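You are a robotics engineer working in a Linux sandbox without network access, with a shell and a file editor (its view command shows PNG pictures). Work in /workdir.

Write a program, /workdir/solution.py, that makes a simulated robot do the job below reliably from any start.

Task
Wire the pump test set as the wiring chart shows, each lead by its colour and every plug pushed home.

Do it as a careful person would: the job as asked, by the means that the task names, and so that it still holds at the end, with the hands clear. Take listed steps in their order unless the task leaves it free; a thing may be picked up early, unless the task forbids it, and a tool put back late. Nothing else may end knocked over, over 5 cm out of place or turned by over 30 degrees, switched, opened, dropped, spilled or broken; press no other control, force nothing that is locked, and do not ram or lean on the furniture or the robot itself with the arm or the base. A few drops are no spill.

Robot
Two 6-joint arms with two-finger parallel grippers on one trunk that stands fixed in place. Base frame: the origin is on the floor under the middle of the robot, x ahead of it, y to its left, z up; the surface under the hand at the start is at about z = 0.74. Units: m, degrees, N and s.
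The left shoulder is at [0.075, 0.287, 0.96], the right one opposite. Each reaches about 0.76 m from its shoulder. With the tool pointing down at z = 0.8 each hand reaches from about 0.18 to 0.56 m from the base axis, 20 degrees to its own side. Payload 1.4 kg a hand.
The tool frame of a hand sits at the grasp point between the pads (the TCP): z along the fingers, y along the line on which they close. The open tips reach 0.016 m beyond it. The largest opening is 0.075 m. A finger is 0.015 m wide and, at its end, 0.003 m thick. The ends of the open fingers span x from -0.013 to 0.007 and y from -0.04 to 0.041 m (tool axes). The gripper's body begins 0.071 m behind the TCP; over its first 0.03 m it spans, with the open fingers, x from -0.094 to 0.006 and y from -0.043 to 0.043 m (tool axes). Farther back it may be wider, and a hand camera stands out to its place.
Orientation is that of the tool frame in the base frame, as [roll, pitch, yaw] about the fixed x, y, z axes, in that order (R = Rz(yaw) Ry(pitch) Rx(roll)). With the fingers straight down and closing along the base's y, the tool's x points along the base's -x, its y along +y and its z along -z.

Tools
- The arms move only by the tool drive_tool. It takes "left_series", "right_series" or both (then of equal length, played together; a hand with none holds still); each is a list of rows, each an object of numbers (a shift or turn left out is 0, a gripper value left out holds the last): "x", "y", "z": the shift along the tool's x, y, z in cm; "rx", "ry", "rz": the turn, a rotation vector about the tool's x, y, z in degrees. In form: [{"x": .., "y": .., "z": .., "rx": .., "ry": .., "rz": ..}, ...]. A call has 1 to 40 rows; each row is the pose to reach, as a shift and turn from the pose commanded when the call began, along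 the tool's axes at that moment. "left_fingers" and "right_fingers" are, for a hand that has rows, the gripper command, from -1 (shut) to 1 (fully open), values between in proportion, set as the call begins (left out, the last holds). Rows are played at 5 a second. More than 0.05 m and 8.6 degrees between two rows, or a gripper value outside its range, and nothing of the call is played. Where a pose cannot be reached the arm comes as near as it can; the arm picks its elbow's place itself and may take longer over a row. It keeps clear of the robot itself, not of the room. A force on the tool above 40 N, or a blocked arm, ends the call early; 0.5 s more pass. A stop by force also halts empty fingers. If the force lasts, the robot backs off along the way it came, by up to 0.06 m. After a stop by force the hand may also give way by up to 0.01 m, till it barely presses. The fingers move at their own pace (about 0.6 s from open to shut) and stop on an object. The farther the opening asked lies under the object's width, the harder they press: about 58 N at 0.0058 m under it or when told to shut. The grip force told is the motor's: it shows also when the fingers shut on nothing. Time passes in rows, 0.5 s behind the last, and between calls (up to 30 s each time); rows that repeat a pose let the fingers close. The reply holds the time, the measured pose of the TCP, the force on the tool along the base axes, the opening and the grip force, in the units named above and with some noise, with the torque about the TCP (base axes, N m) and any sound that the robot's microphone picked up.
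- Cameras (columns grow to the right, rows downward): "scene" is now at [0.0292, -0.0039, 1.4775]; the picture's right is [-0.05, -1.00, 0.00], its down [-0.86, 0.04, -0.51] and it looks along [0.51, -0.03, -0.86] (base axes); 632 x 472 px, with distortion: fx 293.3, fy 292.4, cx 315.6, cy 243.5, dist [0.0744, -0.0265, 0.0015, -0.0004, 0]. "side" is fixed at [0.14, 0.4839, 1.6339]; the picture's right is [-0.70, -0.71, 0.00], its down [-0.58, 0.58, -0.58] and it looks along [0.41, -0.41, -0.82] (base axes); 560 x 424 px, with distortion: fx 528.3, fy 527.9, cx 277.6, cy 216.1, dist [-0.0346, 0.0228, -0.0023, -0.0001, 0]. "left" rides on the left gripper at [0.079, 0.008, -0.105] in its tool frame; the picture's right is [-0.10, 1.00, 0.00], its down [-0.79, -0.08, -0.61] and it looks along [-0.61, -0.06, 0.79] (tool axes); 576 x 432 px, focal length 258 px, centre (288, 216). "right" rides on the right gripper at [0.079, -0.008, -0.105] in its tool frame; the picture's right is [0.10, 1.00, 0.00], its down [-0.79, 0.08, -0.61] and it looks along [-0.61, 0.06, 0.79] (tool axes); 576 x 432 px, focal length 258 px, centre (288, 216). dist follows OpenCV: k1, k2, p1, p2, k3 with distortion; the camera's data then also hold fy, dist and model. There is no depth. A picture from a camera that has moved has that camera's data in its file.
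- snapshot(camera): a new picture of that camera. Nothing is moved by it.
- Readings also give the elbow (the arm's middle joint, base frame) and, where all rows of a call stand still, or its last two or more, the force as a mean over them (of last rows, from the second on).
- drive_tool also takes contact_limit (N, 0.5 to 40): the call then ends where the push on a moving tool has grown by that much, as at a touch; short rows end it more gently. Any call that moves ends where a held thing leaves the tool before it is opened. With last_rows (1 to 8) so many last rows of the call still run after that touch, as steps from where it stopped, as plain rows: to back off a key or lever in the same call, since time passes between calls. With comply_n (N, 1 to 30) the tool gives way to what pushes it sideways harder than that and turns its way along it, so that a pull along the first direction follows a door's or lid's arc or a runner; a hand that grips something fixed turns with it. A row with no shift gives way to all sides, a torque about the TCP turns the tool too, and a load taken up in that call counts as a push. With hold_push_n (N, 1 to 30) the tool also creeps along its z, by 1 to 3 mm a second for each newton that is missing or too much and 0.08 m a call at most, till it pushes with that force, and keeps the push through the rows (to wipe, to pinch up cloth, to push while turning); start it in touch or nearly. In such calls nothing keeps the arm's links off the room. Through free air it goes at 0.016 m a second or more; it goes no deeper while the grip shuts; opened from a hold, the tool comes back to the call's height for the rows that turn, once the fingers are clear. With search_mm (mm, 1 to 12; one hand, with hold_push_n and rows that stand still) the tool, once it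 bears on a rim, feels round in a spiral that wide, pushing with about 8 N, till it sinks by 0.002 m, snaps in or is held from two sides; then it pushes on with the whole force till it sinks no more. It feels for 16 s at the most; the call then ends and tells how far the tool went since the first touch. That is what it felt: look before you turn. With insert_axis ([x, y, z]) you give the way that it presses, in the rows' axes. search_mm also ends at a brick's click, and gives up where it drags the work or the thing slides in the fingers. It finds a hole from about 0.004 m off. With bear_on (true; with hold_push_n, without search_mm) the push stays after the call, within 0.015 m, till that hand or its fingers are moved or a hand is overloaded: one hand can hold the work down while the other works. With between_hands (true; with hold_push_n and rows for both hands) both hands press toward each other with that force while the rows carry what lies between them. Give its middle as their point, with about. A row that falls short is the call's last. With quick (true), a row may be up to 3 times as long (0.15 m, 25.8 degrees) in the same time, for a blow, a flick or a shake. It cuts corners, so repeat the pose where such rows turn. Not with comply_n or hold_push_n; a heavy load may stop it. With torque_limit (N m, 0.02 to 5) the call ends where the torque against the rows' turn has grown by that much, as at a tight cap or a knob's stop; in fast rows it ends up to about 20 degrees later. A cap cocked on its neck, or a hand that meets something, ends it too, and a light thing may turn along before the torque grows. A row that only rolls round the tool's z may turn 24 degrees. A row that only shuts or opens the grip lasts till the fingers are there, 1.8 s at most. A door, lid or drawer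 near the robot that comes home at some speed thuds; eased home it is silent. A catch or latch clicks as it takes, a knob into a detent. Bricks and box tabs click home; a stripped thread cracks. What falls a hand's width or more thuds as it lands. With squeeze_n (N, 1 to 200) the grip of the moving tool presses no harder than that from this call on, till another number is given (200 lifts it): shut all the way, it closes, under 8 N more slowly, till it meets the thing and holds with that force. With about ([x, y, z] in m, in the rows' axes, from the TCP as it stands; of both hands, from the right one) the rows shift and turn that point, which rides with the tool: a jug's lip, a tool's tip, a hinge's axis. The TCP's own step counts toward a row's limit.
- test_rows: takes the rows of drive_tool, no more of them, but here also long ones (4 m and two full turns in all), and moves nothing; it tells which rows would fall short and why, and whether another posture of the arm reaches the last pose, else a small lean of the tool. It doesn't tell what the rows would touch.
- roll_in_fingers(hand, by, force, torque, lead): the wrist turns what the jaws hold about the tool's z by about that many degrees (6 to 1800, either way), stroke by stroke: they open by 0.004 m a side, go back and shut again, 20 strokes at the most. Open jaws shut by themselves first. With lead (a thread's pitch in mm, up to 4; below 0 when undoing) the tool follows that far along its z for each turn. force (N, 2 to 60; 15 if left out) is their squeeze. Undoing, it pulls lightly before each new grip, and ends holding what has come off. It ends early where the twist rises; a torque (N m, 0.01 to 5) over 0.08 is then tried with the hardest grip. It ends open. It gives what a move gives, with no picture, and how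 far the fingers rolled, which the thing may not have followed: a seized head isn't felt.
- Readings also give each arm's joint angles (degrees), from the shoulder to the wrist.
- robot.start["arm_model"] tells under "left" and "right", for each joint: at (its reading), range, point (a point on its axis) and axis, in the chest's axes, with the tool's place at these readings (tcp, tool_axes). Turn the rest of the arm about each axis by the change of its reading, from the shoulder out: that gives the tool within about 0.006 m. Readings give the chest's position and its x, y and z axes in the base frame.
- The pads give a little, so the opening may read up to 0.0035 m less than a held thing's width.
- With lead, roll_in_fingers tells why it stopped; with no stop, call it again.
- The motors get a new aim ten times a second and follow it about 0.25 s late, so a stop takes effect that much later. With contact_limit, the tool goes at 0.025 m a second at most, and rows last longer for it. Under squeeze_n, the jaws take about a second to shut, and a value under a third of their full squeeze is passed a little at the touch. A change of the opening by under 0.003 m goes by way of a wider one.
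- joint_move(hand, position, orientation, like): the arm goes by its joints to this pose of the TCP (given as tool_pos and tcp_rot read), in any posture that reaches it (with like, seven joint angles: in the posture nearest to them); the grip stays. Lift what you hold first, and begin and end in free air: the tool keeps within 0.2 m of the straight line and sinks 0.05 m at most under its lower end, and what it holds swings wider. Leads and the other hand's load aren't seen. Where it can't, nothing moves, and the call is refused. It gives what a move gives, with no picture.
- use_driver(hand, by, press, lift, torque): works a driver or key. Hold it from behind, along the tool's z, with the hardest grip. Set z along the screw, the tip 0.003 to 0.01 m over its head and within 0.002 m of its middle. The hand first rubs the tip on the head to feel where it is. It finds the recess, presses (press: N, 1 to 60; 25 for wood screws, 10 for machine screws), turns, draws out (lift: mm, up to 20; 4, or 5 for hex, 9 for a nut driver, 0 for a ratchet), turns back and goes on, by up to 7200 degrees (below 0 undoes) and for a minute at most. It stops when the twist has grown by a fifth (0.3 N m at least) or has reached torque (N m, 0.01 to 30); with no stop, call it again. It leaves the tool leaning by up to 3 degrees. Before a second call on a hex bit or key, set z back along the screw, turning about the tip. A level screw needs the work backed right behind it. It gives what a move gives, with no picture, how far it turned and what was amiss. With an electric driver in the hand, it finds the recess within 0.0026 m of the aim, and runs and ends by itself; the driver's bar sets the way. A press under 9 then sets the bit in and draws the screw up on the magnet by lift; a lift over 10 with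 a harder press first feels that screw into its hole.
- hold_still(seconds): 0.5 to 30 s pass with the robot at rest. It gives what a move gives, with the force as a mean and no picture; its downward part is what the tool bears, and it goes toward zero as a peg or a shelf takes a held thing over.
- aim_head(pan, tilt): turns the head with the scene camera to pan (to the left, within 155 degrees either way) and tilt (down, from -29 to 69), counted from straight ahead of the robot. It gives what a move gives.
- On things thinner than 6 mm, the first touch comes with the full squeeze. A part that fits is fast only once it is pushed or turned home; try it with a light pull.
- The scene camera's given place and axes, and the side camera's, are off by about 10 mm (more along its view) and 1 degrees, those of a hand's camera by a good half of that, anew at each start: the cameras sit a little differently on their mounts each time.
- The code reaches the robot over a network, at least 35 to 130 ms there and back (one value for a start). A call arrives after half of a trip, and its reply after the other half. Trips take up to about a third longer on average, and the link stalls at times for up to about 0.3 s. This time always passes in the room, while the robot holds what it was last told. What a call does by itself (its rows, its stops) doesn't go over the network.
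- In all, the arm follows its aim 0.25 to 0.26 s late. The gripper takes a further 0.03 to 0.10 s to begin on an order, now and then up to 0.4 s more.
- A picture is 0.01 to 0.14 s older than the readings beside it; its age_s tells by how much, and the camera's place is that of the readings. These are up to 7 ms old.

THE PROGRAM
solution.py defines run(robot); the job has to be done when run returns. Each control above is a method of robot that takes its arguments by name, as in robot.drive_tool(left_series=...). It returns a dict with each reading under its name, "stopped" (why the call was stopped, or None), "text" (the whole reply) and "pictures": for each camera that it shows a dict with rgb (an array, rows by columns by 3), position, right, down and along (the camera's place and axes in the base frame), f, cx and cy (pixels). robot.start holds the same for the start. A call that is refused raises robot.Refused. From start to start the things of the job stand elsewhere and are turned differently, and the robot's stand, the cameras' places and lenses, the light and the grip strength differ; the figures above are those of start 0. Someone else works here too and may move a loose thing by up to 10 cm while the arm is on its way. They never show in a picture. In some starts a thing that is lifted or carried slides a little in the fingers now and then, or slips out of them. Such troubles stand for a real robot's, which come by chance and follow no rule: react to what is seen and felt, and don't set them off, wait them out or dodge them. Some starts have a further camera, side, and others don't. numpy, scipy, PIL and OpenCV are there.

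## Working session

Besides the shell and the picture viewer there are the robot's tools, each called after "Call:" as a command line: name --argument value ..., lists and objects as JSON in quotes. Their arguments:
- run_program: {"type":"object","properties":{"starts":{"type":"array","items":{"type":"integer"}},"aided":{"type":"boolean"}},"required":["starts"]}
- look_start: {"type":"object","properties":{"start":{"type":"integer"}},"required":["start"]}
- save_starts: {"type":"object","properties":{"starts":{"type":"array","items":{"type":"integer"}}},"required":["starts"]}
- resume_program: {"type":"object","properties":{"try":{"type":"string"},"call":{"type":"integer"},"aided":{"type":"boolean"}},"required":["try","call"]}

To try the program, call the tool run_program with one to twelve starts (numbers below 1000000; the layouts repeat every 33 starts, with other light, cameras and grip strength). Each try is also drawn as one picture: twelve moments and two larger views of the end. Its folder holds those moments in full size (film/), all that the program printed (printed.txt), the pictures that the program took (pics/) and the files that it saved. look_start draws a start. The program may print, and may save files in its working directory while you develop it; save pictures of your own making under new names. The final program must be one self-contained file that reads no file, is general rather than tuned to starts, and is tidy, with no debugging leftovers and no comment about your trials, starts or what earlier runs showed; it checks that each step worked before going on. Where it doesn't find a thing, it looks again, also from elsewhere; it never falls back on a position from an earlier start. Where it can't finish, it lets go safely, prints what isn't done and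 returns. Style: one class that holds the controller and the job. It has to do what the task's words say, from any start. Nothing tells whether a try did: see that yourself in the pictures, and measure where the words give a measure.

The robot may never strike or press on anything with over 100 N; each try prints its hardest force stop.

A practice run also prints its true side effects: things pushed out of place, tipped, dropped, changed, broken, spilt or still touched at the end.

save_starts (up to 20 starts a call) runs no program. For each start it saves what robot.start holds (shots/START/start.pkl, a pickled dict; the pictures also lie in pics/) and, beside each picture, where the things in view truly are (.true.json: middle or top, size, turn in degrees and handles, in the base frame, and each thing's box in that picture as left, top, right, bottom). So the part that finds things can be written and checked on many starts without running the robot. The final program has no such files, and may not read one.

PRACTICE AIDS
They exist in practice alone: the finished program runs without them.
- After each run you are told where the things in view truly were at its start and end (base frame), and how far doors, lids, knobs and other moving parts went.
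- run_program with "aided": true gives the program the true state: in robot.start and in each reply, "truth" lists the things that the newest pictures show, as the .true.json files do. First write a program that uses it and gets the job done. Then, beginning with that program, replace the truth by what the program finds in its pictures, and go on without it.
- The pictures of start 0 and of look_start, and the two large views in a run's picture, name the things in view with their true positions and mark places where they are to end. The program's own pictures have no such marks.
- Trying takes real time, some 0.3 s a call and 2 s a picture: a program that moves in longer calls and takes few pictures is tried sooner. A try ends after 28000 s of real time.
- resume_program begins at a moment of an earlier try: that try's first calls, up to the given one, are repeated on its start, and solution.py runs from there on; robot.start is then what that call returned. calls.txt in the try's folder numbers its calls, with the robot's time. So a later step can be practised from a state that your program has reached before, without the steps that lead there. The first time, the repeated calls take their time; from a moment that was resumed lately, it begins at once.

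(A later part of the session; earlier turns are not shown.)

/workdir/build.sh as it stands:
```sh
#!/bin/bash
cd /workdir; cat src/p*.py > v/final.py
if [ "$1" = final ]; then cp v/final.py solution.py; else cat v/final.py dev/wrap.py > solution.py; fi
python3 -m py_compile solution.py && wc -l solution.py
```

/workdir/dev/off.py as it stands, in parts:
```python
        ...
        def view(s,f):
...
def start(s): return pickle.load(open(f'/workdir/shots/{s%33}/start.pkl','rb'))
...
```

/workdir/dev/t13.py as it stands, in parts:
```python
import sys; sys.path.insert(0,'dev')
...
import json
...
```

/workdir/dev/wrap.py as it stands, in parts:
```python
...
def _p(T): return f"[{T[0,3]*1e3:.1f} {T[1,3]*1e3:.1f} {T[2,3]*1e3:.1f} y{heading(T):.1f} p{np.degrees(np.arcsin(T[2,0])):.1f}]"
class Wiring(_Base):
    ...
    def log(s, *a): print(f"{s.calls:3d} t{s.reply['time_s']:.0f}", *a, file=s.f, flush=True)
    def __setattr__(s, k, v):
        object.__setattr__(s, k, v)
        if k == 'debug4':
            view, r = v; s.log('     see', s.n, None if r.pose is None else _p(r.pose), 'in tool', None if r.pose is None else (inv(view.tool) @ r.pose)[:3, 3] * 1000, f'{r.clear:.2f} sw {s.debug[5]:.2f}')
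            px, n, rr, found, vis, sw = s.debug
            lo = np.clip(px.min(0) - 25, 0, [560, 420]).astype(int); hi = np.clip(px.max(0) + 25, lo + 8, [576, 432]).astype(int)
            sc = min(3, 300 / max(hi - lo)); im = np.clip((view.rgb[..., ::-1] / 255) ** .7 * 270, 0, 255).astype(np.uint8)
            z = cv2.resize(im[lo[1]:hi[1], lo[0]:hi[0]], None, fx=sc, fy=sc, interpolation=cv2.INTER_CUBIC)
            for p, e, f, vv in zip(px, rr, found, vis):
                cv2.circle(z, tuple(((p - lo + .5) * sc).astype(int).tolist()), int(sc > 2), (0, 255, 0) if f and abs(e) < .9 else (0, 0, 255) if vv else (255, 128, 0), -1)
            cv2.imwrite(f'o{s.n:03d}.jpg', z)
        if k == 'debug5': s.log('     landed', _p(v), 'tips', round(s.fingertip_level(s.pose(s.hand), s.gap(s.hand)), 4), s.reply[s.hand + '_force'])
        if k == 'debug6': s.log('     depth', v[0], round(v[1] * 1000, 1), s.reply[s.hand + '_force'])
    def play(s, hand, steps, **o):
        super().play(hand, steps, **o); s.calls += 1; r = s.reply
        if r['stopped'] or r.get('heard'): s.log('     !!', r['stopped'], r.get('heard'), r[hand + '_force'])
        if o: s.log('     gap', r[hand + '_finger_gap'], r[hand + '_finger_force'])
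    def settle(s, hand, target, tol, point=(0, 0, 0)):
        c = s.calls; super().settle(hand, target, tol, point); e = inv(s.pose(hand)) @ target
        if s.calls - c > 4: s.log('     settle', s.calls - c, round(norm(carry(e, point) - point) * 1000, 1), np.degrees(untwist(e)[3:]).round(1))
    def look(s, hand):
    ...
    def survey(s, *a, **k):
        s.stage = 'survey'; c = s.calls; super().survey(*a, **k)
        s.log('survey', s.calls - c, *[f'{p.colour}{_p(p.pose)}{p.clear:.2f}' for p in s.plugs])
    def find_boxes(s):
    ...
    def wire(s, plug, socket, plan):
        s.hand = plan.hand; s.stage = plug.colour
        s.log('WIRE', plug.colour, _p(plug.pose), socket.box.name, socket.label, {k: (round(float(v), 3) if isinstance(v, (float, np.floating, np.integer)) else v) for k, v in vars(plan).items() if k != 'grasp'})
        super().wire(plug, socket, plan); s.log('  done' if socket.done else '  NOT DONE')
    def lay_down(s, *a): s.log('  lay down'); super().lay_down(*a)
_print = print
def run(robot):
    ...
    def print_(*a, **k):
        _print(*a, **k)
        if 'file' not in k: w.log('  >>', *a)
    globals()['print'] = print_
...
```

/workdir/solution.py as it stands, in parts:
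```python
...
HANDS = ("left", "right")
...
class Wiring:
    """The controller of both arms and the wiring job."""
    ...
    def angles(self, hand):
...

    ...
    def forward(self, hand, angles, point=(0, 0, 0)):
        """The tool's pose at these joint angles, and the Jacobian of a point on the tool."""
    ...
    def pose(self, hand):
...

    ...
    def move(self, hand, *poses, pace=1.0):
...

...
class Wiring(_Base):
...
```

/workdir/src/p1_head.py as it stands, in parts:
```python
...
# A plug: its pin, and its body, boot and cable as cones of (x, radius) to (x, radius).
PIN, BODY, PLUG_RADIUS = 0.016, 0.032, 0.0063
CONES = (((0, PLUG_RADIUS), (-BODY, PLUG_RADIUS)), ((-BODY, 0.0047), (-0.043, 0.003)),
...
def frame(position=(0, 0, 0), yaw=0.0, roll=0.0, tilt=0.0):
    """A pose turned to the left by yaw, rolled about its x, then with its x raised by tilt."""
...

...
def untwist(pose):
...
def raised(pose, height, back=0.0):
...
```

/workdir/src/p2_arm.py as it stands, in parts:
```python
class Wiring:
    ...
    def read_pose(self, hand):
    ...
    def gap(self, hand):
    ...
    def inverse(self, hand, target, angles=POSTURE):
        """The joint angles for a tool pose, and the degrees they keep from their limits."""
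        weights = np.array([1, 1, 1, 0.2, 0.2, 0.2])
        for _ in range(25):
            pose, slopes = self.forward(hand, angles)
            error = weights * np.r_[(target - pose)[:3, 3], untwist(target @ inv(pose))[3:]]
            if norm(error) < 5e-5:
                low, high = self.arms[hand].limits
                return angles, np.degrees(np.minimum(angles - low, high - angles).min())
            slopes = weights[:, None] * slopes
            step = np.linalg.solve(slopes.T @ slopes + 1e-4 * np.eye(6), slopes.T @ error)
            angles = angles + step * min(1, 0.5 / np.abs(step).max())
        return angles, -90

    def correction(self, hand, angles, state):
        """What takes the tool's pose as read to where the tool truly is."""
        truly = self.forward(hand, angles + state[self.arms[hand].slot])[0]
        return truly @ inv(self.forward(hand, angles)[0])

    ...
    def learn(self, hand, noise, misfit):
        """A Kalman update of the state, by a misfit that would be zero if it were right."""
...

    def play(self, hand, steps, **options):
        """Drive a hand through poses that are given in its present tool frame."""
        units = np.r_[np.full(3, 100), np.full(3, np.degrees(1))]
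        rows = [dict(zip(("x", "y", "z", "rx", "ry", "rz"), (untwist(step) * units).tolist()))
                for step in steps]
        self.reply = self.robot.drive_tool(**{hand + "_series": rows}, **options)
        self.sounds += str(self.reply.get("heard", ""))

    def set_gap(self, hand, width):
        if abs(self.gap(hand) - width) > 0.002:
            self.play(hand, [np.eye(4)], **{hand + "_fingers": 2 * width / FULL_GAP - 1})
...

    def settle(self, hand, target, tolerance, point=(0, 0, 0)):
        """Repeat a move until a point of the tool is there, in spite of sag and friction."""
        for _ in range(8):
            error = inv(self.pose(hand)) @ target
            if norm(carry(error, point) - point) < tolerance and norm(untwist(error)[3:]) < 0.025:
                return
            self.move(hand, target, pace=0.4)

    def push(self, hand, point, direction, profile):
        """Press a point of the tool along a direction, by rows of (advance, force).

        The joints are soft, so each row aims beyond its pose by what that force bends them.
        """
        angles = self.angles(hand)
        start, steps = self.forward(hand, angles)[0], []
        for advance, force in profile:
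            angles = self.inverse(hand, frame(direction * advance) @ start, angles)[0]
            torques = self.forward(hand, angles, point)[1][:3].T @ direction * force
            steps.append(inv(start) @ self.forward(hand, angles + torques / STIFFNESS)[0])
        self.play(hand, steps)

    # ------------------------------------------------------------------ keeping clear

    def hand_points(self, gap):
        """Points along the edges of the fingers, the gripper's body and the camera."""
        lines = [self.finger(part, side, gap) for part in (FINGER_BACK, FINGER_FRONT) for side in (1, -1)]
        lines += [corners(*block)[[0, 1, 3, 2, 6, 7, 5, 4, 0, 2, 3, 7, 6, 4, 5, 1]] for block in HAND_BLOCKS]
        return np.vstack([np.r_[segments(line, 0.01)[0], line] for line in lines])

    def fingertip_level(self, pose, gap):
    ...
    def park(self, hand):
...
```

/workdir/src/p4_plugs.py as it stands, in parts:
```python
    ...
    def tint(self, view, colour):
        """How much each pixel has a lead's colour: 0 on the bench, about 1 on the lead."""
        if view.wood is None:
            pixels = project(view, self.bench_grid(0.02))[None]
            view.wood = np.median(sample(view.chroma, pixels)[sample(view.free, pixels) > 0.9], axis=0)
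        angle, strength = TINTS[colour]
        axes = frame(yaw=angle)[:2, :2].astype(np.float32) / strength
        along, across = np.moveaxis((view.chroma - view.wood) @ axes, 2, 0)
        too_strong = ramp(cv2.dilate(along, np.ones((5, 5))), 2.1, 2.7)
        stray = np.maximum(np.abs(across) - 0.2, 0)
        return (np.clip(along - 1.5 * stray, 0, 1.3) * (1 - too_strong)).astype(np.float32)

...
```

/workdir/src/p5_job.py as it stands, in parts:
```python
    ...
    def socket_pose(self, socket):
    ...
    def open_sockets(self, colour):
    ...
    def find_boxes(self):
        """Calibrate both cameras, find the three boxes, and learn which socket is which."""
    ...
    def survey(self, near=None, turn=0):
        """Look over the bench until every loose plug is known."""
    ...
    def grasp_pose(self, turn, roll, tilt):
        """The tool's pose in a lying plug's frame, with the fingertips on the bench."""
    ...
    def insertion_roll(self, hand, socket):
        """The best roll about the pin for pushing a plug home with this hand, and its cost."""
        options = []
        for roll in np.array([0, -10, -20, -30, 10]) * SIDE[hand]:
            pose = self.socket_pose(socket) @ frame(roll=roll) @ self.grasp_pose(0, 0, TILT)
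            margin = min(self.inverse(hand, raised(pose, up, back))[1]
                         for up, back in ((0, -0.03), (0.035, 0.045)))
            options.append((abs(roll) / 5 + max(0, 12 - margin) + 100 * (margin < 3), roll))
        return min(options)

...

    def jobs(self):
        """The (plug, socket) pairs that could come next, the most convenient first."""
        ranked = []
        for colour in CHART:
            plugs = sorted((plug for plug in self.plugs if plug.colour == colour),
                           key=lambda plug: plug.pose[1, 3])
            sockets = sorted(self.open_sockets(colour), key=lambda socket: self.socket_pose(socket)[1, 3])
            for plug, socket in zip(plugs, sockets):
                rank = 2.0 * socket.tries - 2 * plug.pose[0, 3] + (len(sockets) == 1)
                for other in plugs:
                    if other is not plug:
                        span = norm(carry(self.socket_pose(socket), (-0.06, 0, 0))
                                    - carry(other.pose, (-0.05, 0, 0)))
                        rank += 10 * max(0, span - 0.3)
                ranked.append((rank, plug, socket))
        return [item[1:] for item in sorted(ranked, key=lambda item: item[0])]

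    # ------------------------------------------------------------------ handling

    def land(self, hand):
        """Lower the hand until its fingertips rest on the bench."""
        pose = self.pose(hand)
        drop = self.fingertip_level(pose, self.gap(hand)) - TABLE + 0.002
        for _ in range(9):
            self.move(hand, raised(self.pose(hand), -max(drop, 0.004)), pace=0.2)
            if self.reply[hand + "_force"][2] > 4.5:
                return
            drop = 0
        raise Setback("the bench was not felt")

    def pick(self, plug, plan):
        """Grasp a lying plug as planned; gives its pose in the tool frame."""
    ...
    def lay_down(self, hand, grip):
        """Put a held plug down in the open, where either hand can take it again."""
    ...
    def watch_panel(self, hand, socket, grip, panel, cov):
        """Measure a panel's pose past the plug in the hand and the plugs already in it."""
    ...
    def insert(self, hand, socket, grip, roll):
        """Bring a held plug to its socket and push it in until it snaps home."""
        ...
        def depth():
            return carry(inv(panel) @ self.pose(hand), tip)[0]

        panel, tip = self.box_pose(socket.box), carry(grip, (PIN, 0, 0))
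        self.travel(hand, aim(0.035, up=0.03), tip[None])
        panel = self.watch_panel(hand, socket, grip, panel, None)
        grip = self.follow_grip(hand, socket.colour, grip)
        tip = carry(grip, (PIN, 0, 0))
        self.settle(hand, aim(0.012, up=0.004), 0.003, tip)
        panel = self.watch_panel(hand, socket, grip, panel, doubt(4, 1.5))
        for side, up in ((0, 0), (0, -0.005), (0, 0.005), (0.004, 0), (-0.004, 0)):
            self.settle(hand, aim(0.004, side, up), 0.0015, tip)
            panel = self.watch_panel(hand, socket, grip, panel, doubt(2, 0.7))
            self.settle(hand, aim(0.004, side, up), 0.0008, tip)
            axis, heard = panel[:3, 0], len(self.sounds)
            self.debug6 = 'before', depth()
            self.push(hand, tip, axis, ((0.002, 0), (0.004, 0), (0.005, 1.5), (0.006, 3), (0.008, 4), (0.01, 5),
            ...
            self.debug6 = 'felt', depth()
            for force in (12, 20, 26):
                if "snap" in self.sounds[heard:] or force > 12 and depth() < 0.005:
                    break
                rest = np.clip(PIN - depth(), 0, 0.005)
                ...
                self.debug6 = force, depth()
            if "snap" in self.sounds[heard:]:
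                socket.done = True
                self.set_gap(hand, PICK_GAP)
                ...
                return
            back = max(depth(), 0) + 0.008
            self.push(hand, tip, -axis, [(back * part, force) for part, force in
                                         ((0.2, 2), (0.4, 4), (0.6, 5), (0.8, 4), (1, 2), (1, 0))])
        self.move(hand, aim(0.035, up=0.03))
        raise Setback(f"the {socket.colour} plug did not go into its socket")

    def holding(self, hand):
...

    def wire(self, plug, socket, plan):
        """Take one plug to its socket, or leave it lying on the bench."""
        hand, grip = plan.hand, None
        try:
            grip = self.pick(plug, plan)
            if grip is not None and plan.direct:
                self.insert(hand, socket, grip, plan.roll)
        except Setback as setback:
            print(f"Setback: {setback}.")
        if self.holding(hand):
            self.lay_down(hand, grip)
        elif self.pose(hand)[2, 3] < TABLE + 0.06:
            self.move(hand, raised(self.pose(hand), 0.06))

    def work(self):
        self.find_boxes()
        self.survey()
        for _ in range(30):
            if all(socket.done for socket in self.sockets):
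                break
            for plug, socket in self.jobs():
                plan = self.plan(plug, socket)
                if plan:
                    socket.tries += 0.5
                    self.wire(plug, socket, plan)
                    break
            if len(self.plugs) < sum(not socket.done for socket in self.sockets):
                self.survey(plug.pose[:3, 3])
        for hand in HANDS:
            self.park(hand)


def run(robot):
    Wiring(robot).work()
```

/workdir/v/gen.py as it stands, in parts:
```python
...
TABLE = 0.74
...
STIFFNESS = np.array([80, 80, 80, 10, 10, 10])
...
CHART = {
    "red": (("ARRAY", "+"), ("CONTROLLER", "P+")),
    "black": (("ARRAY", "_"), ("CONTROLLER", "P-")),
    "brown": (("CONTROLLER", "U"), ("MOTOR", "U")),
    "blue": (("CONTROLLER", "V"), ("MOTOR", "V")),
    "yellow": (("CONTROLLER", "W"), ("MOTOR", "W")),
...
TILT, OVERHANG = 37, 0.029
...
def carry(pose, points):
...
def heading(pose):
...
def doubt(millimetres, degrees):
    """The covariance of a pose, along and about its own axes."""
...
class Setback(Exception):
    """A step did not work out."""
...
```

View /workdir/v/a.png

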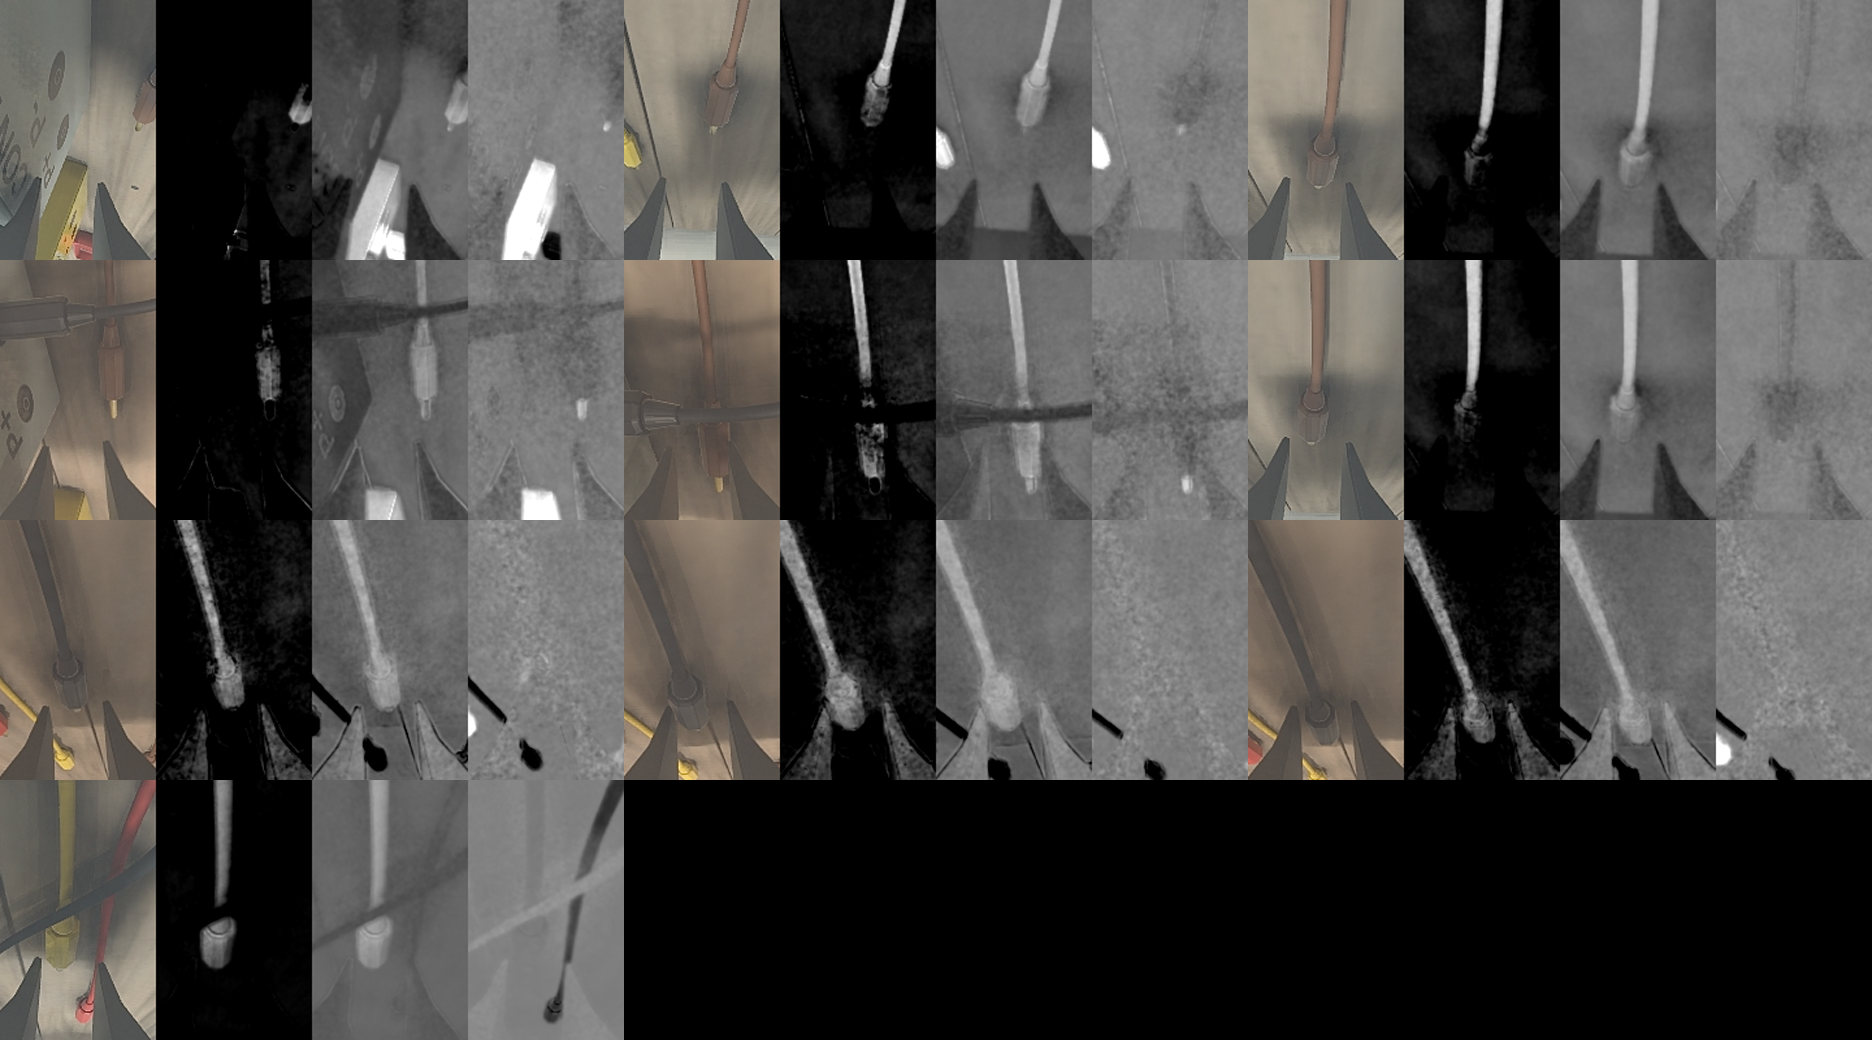

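```bash
cd /workdir; python3 - <<'E'
p='src/p4_plugs.py'; s=open(p).read()
s=s.replace("stray = np.maximum(np.abs(across) - 0.2, 0)","stray = np.maximum(np.abs(across) - 0.17 / strength, 0)")
s=s.replace("np.clip(along - 1.5 * stray, 0, 1.3)","np.clip(along - 1.5 * stray, -0.3, 1.3)")
open(p,'w').write(s)
p='src/p1_head.py'; s=open(p).read()
s=s.replace("0.016, 0.032, 0.0063","0.016, 0.032, 0.0065")
open(p,'w').write(s)
E
cat src/p*.py > solution.py; cat >> solution.py <<'E'

import pickle
np.set_printoptions(precision=2, suppress=True, linewidth=200)
def run(robot):
    w=Wiring(robot); h='left'; out=open('log.txt','w')
    w.move(h,raised(w.pose(h),0.01,0.03))
    rng=np.random.default_rng(0); base=w.pose(h); L=[]
    for k in range(8):
        T=frame(rng.normal(0,.003,3))@base
        for i in range(7):
            q0=w.angles(h); e=inv(w.pose(h))@T; J=w.forward(h,q0)[1]; P=w.pose(h)
            dq=np.linalg.solve(J,np.r_[P[:3,:3]@untwist(e)[:3],P[:3,:3]@untwist(e)[3:]])
            w.move(h,T,pace=.4); P2=w.pose(h); e2=untwist(inv(P)@P2); mq=np.linalg.solve(J,np.r_[P[:3,:3]@e2[:3],P[:3,:3]@e2[3:]])
            print(k,i,(T-P)[:3,3]*1000,'ask',np.degrees(dq),'got',np.degrees(mq),file=out); L.append((dq,mq))
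    pickle.dump(L,open('L.pickle','wb'))
E
```

```text
(no output)
```

Call:
resume_program --try "runs/018_start0" --call 71 --aided true

```text
start 0: the program crashed; ended at 132 s after 0 calls; force stops 0; side effects: ts black lead b is still touched; picture: runs/019_start0/film.png
truly, at the start (base frame, m): blue patch lead middle [0.295, -0.019, 0.743]; blue plug middle [0.296, 0.209, 0.746], turned 0.0 degrees; blue plug middle [0.295, -0.247, 0.746], turned 0.0 degrees; red patch lead middle [0.35, 0.039, 0.743]; red plug middle [0.356, 0.267, 0.746], turned -1.0 degrees; red plug middle [0.344, -0.189, 0.746], turned -1.0 degrees; yellow patch lead middle [0.371, -0.074, 0.743]; yellow plug middle [0.375, 0.153, 0.746], turned -1.0 degrees; yellow plug middle [0.367, -0.302, 0.746], turned -1.0 degrees; black patch lead middle [0.407, 0.067, 0.743]; black plug middle [0.42, 0.295, 0.746], turned -3.0 degrees; black plug middle [0.394, -0.16, 0.746], turned -3.0 degrees; brown patch lead middle [0.457, -0.117, 0.743]; brown plug middle [0.475, 0.11, 0.746], turned -4.0 degrees; brown plug middle [0.439, -0.344, 0.746], turned -4.0 degrees
truly, at the end (base frame, m): blue patch lead middle [0.295, -0.019, 0.743]; blue plug middle [0.296, 0.209, 0.746], turned 0.0 degrees; blue plug middle [0.295, -0.247, 0.746], turned 0.0 degrees; red patch lead middle [0.35, 0.039, 0.743]; red plug middle [0.356, 0.267, 0.746], turned -1.0 degrees; red plug middle [0.344, -0.189, 0.746], turned -1.0 degrees; yellow patch lead middle [0.371, -0.074, 0.743]; yellow plug middle [0.375, 0.153, 0.746], turned -1.0 degrees; yellow plug middle [0.367, -0.302, 0.746], turned -1.0 degrees; black patch lead middle [0.399, 0.143, 0.757]; black plug middle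 [0.429, 0.339, 0.747], turned -2.0 degrees; black plug middle [0.481, 0.059, 0.785], turned 92.0 degrees; brown patch lead middle [0.457, -0.117, 0.743]; brown plug middle [0.475, 0.11, 0.746], turned -4.0 degrees; brown plug middle [0.439, -0.344, 0.746], turned -4.0 degrees; wiring chart middle [0.793, 0.108, 0.873], turned -90.0 degrees
Traceback (most recent call last):
  File "solution.py", line 1015, in run
    w=Wiring(robot); h='left'; out=open('log.txt','w')
  File "solution.py", line 186, in __init__
    self.arms = {hand: self.load_arm(hand) for hand in HANDS}
                       ~~~~~~~~~~~~~^^^^^^
  File "solution.py", line 203, in load_arm
    mount = inv(self.read_pose(hand)) @ self.camera_pose(start["pictures"][hand])
                                                         ~~~~~~~~~~~~~~~~~^^^^^^
KeyError: 'right'
```

```bash
cd /workdir; cat > dev/fresh.py <<'E'

def fresh(robot):
    if len(robot.start.get('pictures', {})) < 3 or 'left_tool_pos' not in robot.start:
        r = dict(robot.hold_still(seconds=0.5)); r['arm_model'] = robot.start['arm_model']
        r['pictures'] = {h: robot.snapshot(camera=h)['pictures'][h] for h in HANDS}
        robot.start = r
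E
python3 - <<'E'
s=open('solution.py').read()
s=s.replace("def run(robot):\n    w=Wiring(robot); h='left'",open('dev/fresh.py').read()+"def run(robot):\n    fresh(robot); w=Wiring(robot); h='left'")
open('solution.py','w').write(s)
E
```

```text
(no output)
```

Call:
resume_program --try "runs/018_start0" --call 71 --aided true

```text
start 0: the program ran to its end; ended at 178 s after 60 calls; force stops 0; side effects: ts black lead b is still touched; picture: runs/020_start0/film.png
truly, at the start (base frame, m): blue patch lead middle [0.295, -0.019, 0.743]; blue plug middle [0.296, 0.209, 0.746], turned 0.0 degrees; blue plug middle [0.295, -0.247, 0.746], turned 0.0 degrees; red patch lead middle [0.35, 0.039, 0.743]; red plug middle [0.356, 0.267, 0.746], turned -1.0 degrees; red plug middle [0.344, -0.189, 0.746], turned -1.0 degrees; yellow patch lead middle [0.371, -0.074, 0.743]; yellow plug middle [0.375, 0.153, 0.746], turned -1.0 degrees; yellow plug middle [0.367, -0.302, 0.746], turned -1.0 degrees; black patch lead middle [0.407, 0.067, 0.743]; black plug middle [0.42, 0.295, 0.746], turned -3.0 degrees; black plug middle [0.394, -0.16, 0.746], turned -3.0 degrees; brown patch lead middle [0.457, -0.117, 0.743]; brown plug middle [0.475, 0.11, 0.746], turned -4.0 degrees; brown plug middle [0.439, -0.344, 0.746], turned -4.0 degrees
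truly, at the end (base frame, m): blue patch lead middle [0.295, -0.019, 0.743]; blue plug middle [0.296, 0.209, 0.746], turned 0.0 degrees; blue plug middle [0.295, -0.247, 0.746], turned 0.0 degrees; red patch lead middle [0.35, 0.039, 0.743]; red plug middle [0.356, 0.267, 0.746], turned -1.0 degrees; red plug middle [0.344, -0.189, 0.746], turned -1.0 degrees; yellow patch lead middle [0.371, -0.074, 0.743]; yellow plug middle [0.375, 0.153, 0.746], turned -1.0 degrees; yellow plug middle [0.367, -0.302, 0.746], turned -1.0 degrees; black patch lead middle [0.389, 0.146, 0.759]; black plug middle [0.428, 0.339, 0.746], turned -2.0 degrees; black plug middle [0.457, 0.06, 0.792], turned 91.0 degrees; brown patch lead middle [0.457, -0.117, 0.743]; brown plug middle [0.475, 0.11, 0.746], turned -4.0 degrees; brown plug middle [0.439, -0.344, 0.746], turned -4.0 degrees; wiring chart middle [0.793, 0.108, 0.873], turned -90.0 degrees
```

```bash
cd /workdir; cat runs/020_start0/log.txt | head -42
```

```text
0 0 [ 0.38 -0.4   1.92] ask [ 0.01 -0.17 -0.27  0.45  0.01  0.01] got [-0.03 -0.07  0.12  0.09  0.01  0.03]
0 1 [ 0.98 -1.2   2.12] ask [ 0.04 -0.1  -0.39  0.36 -0.01 -0.02] got [ 0.07 -0.04 -0.76  0.71  0.06  0.1 ]
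0 2 [-0.72  0.7  -0.88] ask [-0.03 -0.07  0.38 -0.35 -0.07 -0.12] got [-0.   -0.01 -0.01  0.02 -0.   -0.  ]
0 3 [-0.72  0.7  -0.98] ask [-0.03 -0.05  0.38 -0.37 -0.07 -0.12] got [-0.01 -0.03  0.09 -0.12 -0.09 -0.03]
0 4 [-0.62  0.8  -0.88] ask [-0.02 -0.03  0.3  -0.25  0.02 -0.09] got [ 0.07 -0.25  0.39 -0.12  0.04  0.06]
0 5 [ 0.78  0.3  -0.98] ask [-0.09  0.22 -0.09 -0.13 -0.01 -0.15] got [-0.07  0.14  0.03 -0.4   0.04 -0.06]
0 6 [-0.32  0.3  -0.48] ask [-0.02  0.09 -0.13  0.26 -0.06 -0.09] got [-0.03 -0.11  0.38 -0.17 -0.04 -0.06]
1 0 [ 0.81 -2.01 -0.42] ask [ 0.15  0.43 -0.67  0.41  0.06  0.11] got [ 0.06  0.08 -0.67  0.58  0.    0.13]
1 1 [-0.49 -0.31 -2.22] ask [ 0.09  0.34 -0.   -0.17  0.06 -0.02] got [ 0.08  0.22 -0.02 -0.06  0.19 -0.05]
1 2 [-0.29 -0.41 -0.92] ask [ 0.01  0.12  0.02 -0.11 -0.13  0.03] got [ 0.06  0.14  0.09 -0.24 -0.02 -0.04]
1 3 [ 0.01 -0.01  0.18] ask [-0.05 -0.02 -0.07  0.13 -0.11  0.06] got [-0.    0.13 -0.07 -0.06 -0.   -0.  ]
1 4 [-0.29  0.19  0.68] ask [-0.04 -0.15  0.01  0.19 -0.11  0.07] got [ 0.01  0.04 -0.11  0.17 -0.05  0.04]
1 5 [-0.19  0.39  0.68] ask [-0.05 -0.18  0.12  0.02 -0.06  0.03] got [-0.01 -0.06  0.05  0.01 -0.01 -0.01]
1 6 [-0.09  0.19  0.48] ask [-0.03 -0.12  0.07  0.01 -0.05  0.04] got [-0.05  0.02  0.03 -0.06 -0.03 -0.05]
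2 0 [ 3.31  4.34 -2.51] ask [-0.82  0.29  0.31 -0.89 -0.46 -0.68] got [-0.81 -0.03  0.15 -0.58 -0.67 -0.41]
2 1 [-0.19  1.14 -2.51] ask [-0.    0.32  0.15 -0.31  0.21 -0.27] got [-0.1   0.13  0.05 -0.36  0.07 -0.63]
2 2 [-1.29  0.24 -1.91] ask [0.1  0.19 0.1  0.04 0.14 0.36] got [-0.1   0.18 -0.01  0.32 -0.21  0.27]
2 3 [-0.09 -0.66 -0.01] ask [ 0.19  0.01  0.12 -0.28  0.35  0.09] got [ 0.31  0.21  0.1  -0.25  0.28  0.11]
2 4 [1.01 0.64 1.49] ask [-0.12 -0.21  0.02 -0.03  0.06 -0.02] got [-0.09 -0.02  0.01 -0.   -0.01  0.24]
2 5 [0.61 0.24 1.39] ask [-0.03 -0.19  0.02 -0.03  0.07 -0.26] got [ 0.04  0.    0.13 -0.31  0.49 -0.04]
2 6 [-0.19 -0.56  1.29] ask [-0.06 -0.19 -0.11  0.29 -0.42 -0.21] got [-0.17 -0.05  0.07 -0.11 -0.34 -0.32]
3 0 [-8.2  -5.77  3.52] ask [ 1.34 -0.98  0.5   0.94  0.57  1.23] got [ 1.41 -0.91  0.56  0.9   0.48  1.08]
3 1 [0.7  0.33 0.72] ask [-0.07 -0.06 -0.05  0.05  0.09  0.15] got [ 0.    0.03  0.02  0.04 -0.07 -0.12]
3 2 [1.1  0.23 1.12] ask [-0.07 -0.09 -0.07  0.01  0.16  0.28] got [-0.12 -0.05 -0.23  0.29  0.03  0.3 ]
3 3 [ 0.1  -0.07  0.02] ask [ 0.05 -0.04  0.16 -0.28  0.14 -0.02] got [ 0.08 -0.02 -0.05  0.07  0.37  0.14]
3 4 [-0.2  -0.27 -0.48] ask [-0.03 -0.02  0.21 -0.35 -0.24 -0.16] got [-0.02 -0.1   0.15 -0.43 -0.16  0.07]
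3 5 [-0.8   0.63 -1.08] ask [-0.01  0.08  0.06  0.08 -0.07 -0.24] got [-0.04  0.06 -0.08  0.13 -0.23 -0.38]
3 6 [-0.5   0.53 -0.68] ask [ 0.03  0.02  0.14 -0.06  0.15  0.14] got [ 0.18 -0.06  0.29 -0.18  0.07  0.  ]
4 0 [-2.18  2.04 -3.84] ask [ 0.01  0.07  0.98 -0.95  0.16  0.28] got [-0.26  0.03  0.54 -0.5  -0.06  0.15]
4 1 [-1.78 -0.46 -1.64] ask [ 0.26  0.05  0.43 -0.46  0.22  0.14] got [ 0.25 -0.04  0.72 -0.5   0.07  0.26]
4 2 [ 1.32 -0.56  0.76] ask [ 0.01  0.09 -0.28  0.05  0.15 -0.13] got [-0.03  0.04  0.01 -0.16  0.04 -0.07]
4 3 [ 0.82 -0.66  0.86] ask [ 0.05  0.05 -0.3   0.2   0.11 -0.06] got [ 0.14 -0.02 -0.33  0.27  0.44 -0.  ]
4 4 [-0.18 -0.06 -0.74] ask [-0.1   0.07  0.03 -0.07 -0.33 -0.06] got [-0.04  0.02  0.01 -0.06 -0.05  0.03]
4 5 [-0.38 -0.06 -0.64] ask [-0.06  0.05  0.03 -0.01 -0.28 -0.1 ] got [-0.11  0.01 -0.03 -0.04 -0.09 -0.03]
4 6 [-0.98 -0.36 -0.74] ask [ 0.05  0.04  0.06  0.03 -0.19 -0.06] got [ 0.12  0.04  0.24 -0.46 -0.07 -0.13]
5 0 [ 4.4  -0.43  2.85] ask [-0.41  0.31 -1.53  1.41 -0.3  -0.24] got [-0.24  0.07 -0.89  0.98 -0.32 -0.04]
5 1 [2.3  0.07 0.75] ask [-0.17  0.24 -0.64  0.43  0.03 -0.2 ] got [-0.25  0.38 -1.2   1.   -0.12 -0.2 ]
5 2 [-1.    0.57 -0.75] ask [ 0.08 -0.15  0.56 -0.57  0.15 -0.  ] got [ 0.24 -0.03 -0.   -0.07  0.03 -0.09]
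5 3 [-0.3   2.27 -1.15] ask [-0.17 -0.11  0.57 -0.5   0.12  0.09] got [-0.25 -0.01  0.31 -0.29  0.   -0.12]
5 4 [-0.7  -0.03 -0.15] ask [ 0.09 -0.1   0.26 -0.21  0.12  0.21] got [ 0.08  0.01  0.4  -0.24  0.06  0.36]
5 5 [ 0.9  -0.43  1.45] ask [ 0.01 -0.11 -0.13  0.03  0.06 -0.16] got [ 0.05 -0.02  0.1  -0.22  0.34 -0.18]
5 6 [ 0.4  -0.93  1.25] ask [-0.04 -0.09 -0.23  0.26 -0.28  0.03] got [-0.13 -0.1   0.22 -0.48 -0.33 -0.08]
```

```bash
cd /workdir; python3 - <<'E'
p='src/p2_arm.py'; s=open(p).read()
old=s[s.index("    def settle"):s.index("    # ------------------------------------------------------------------ keeping clear")]
new='''    def settle(self, hand, target, tolerance, point=(0, 0, 0)):
        """Repeat a move until a point of the tool is there, in spite of sag and friction."""
        for _ in range(6):
            error = inv(self.pose(hand)) @ target
            if norm(carry(error, point) - point) < tolerance and norm(untwist(error)[3:]) < 0.025:
                return
            self.move(hand, target, pace=0.4)

    def pressing(self, hand, angles, point, force):
        """The joint angles to aim at, so that the soft joints press with a force at a point."""
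        return angles + self.forward(hand, angles, point)[1][:3].T @ force / STIFFNESS

    def push(self, hand, point, direction, profile):
        """Press a point of the tool along a direction, through stages of (advance, force)."""
        angles = self.angles(hand)
        start, steps, stages = self.forward(hand, angles)[0], [], np.array([(0, 0), *profile])
        for stage, following in zip(stages, stages[1:]):
            count = np.max(np.abs(following - stage) / (0.0025, 3))
            for advance, force in np.linspace(stage, following, int(count) + 2)[1:]:
                angles = self.inverse(hand, frame(direction * advance) @ start, angles)[0]
                aim = self.pressing(hand, angles, point, direction * force)
                steps.append(inv(start) @ self.forward(hand, aim)[0])
        self.play(hand, steps)

'''
s=s.replace(old,new)
s=s.replace('''        self.reply = self.robot.drive_tool(**{hand + "_series": rows}, **options)
''','''        try:
            self.reply = self.robot.drive_tool(**{hand + "_series": rows}, **options)
        except self.robot.Refused as refusal:
            raise Setback(f"a move of the {hand} hand was refused ({refusal})") from refusal
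''')
s=s.replace('''                low, high = self.arms[hand].limits
                return angles, np.degrees(np.minimum(angles - low, high - angles).min())
''','''                return angles, self.margin(hand, angles)
''')
s=s.replace('''    def correction(self''','''    def margin(self, hand, angles):
        low, high = self.arms[hand].limits
        return np.degrees(np.minimum(angles - low, high - angles).min())

    def correction(self''')
open(p,'w').write(s)

p='src/p5_job.py'; s=open(p).read()
old=s[s.index("            pose = self.socket_pose(socket) @ frame(roll=roll)"):s.index("            options.append((abs(roll) / 5")]
new='''            home = self.socket_pose(socket) @ frame(roll=roll)
            angles, margin = self.inverse(hand, home @ grasp)
            pressed = self.pressing(hand, angles, inv(grasp)[:3, 3], 30 * home[:3, 0])
            margin = min(margin, self.margin(hand, pressed) + 3,
                         self.inverse(hand, raised(home @ grasp, 0.03, 0.05), angles)[1])
'''
s=s.replace(old,new).replace('''and its cost."""
        options = []''','''and its cost."""
        options, grasp = [], self.grasp_pose(0, 0, TILT)''')
old=s[s.index("    def jobs"):s.index("    # ------------------------------------------------------------------ handling")]
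new='''    def next_job(self):
        """Choose a plug, its socket and a plan, or give None.

        A lead that is begun is finished first. Leads near the boxes come before the others, whose
        loops would cover them. Of two ends, the one whose move draws the lead along comes first,
        since a lead that is pushed bows out over the edge of the bench.
        """
        ranked = []
        for colour in CHART:
            plugs = sorted((plug for plug in self.plugs if plug.colour == colour),
                           key=lambda plug: plug.pose[1, 3])
            sockets = sorted(self.open_sockets(colour), key=lambda socket: self.socket_pose(socket)[1, 3])
            for plug, socket in zip(plugs, sockets) if len(plugs) == len(sockets) else ():
                rank = socket.trouble - 1000 * (len(sockets) == 1) / (1 + socket.trouble / 10) ** 2
                rank -= 300 * max(other.pose[0, 3] for other in plugs)
                span = max(norm((self.socket_pose(socket) - other.pose)[:2, 3]) for other in plugs)
                ranked.append((rank + 200 * max(0, 0.42 - span), plug, socket))
        best = None
        for rank, plug, socket in sorted(ranked, key=lambda item: item[0]):
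            if best and best[0] <= rank:
                break
            plan = self.plan(plug, socket)
            if plan and (not best or rank + plan.cost / 3 < best[0]):
                best = rank + plan.cost / 3, plug, socket, plan
        return best and best[1:]

'''
s=s.replace(old,new).replace("tries=0","trouble=0")
s=s.replace('''            if self.reply[hand + "_force"][2] > 4.5:
                return
''','''            if self.reply[hand + "_force"][2] > 4.5:
                self.learn(hand, 0.002 ** 2, lambda state: np.array([self.fingertip_level(
                    self.correction(hand, self.angles(hand), state) @ self.read_pose(hand),
                    self.gap(hand)) - TABLE]))
                return
''')
old=s[s.index("        self.settle(hand, aim(0.012, up=0.004)"):s.index('            if "snap" in self.sounds[heard:]:\n                socket.done')]
new='''        self.settle(hand, aim(0.01), 0.003, tip)
        for side, up in ((0, 0), (0, -0.004), (0, 0.004), (0.003, 0), (-0.003, 0)):
            panel = self.watch_panel(hand, socket, grip, panel, doubt(4, 1.5))
            self.settle(hand, aim(0.007, side, up), 0.0013, tip)
            axis, heard = panel[:3, 0], len(self.sounds)
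            self.debug6 = 'before', depth(), carry(inv(panel) @ self.pose(hand), tip)[1:] - [socket.y, 0]
            self.push(hand, tip, axis, ((0.007, 1), (0.011, 5), (0.016, 10), (0.017, 16), (0.017, 16),
                                        (0.014, 0)))
            self.debug6 = 'felt', depth(), carry(inv(panel) @ self.pose(hand), tip)[1:] - [socket.y, 0]
            for force, least in ((25, 0.003), (32, 0.006)):
                if "snap" not in self.sounds[heard:] and depth() > least:
                    self.push(hand, tip, axis, ((0.004, force), (0.004, force), (0.003, 0)))
                    self.debug6 = force, depth(), carry(inv(panel) @ self.pose(hand), tip)[1:] - [socket.y, 0]
'''
s=s.replace(old,new)
old=s[s.index("            back = max(depth(), 0) + 0.008"):s.index("        self.move(hand, aim(0.035, up=0.03))")]
new='''            back = max(depth(), 0) + 0.012
            self.push(hand, tip, -axis, ((back / 2, 8), (back, 0)))
            self.settle(hand, aim(0.01), 0.003, tip)
'''
s=s.replace(old,new)
old=s[s.index("    def wire(self"):s.index("def run(robot)")]
new='''    def wire(self, plug, socket, plan):
        """Take one plug to its socket, or leave it lying on the bench."""
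        hand, grip = plan.hand, None
        socket.trouble += 1
        try:
            grip = self.pick(plug, plan)
            if grip is not None and plan.direct:
                self.insert(hand, socket, grip, plan.roll)
        except Setback as setback:
            socket.trouble += 10
            print(f"Setback: {setback}.")
        if self.holding(hand):
            self.lay_down(hand, grip)
        elif self.pose(hand)[2, 3] < TABLE + 0.06:
            self.move(hand, raised(self.pose(hand), 0.06))
        if grip is not None:
            self.plugs = [other for other in self.plugs if other.colour != plug.colour]

    def work(self):
        self.find_boxes()
        self.survey()
        for _ in range(25):
            job = self.next_job()
            if job is None:
                break
            plug, socket, plan = job
            places = [other.pose[:3, 3] for other in self.plugs if other.colour == plug.colour and other is not plug]
            self.wire(plug, socket, plan)
            near = plug.pose[:3, 3]
            if socket.done and places:
                anchor = self.socket_pose(socket)[:3, 3]
                near = np.r_[places[0][0], np.clip(places[0][1], anchor[1] - 0.33, anchor[1] + 0.33)]
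            self.survey(near)
        for hand in HANDS:
            self.park(hand)


'''
s=s.replace(old,new)
open(p,'w').write(s)
p='dev/wrap.py'; s=open(p).read()
s=s.replace("""round(v[1] * 1000, 1), s.reply[s.hand + '_force'])""","""round(v[1] * 1000, 1), (v[2] * 1000).round(1), s.reply[s.hand + '_force'], s.true(s.stage, True))""")
s=s.replace("""    def play(s""","""    def true(s, colour, held=False, r=None):
        t = [t for t in (r or s.reply).get('truth') or [] if t['name'] == colour + ' plug']
        if held: t = sorted(t, key=lambda t: norm(t['centre'] - s.pose(s.hand)[:3, 3]))[:1]
        return [(*t['centre'], t['yaw'], t['tilt']) for t in t]
    def play(s""")
s=s.replace("""s.log('  done' if socket.done else '  NOT DONE')""","""s.log('  done' if socket.done else '  NOT DONE')
        if socket.done: s.robot.snapshot(camera='scene'); s.calls += 1""")
s=s.replace("""        s.log('survey', s.calls - c, *[f'{p.colour}{_p(p.pose)}{p.clear:.2f}' for p in s.plugs])""","""        if s.calls > c: s.log('survey', s.calls - c, *[f'{p.colour}[{p.pose[0,3]*1e3:.0f} {p.pose[1,3]*1e3:.0f} y{heading(p.pose):.0f}]{p.clear:.2f}' for p in s.plugs if not any(p is o for o in old)])""").replace("s.stage = 'survey'; c = s.calls;","s.stage = 'survey'; c = s.calls; old = list(s.plugs);")
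s=s.replace("""{k: (round(float(v), 3) if isinstance(v, (float, np.floating, np.integer)) else v) for k, v in vars(plan).items() if k != 'grasp'})""","""*[f"{k}={round(float(v), 3) if isinstance(v, (float, np.floating)) else v}" for k, v in vars(plan).items() if k != 'grasp'])""")
s=s.replace("        if o: s.log('     gap'","        if o and r[hand + '_finger_force'] > 5: s.log('     gap'")
s=s.replace("if s.calls - c > 4: s.log","if s.calls - c > 5: s.log")
s=s.replace("(inv(view.tool) @ r.pose)[:3, 3] * 1000,","((inv(view.tool) @ r.pose)[:3, 3] * 1000).round(1),")
s=s.replace("""        _print(*a, **k)
        if 'file' not in k: w.log('  >>', *a)""","""        if 'file' in k or not str(a[0]).startswith('Setback'): _print(*a, **k)
        if 'file' not in k: w.log('  >>', *a)""")
open(p,'w').write(s)
E
./build.sh; python3 dev/t13.py 2>&1 | tail -3
```

```text
1095 solution.py
    for p,s in w.jobs():
               ^^^^^^
AttributeError: 'W' object has no attribute 'jobs'
```

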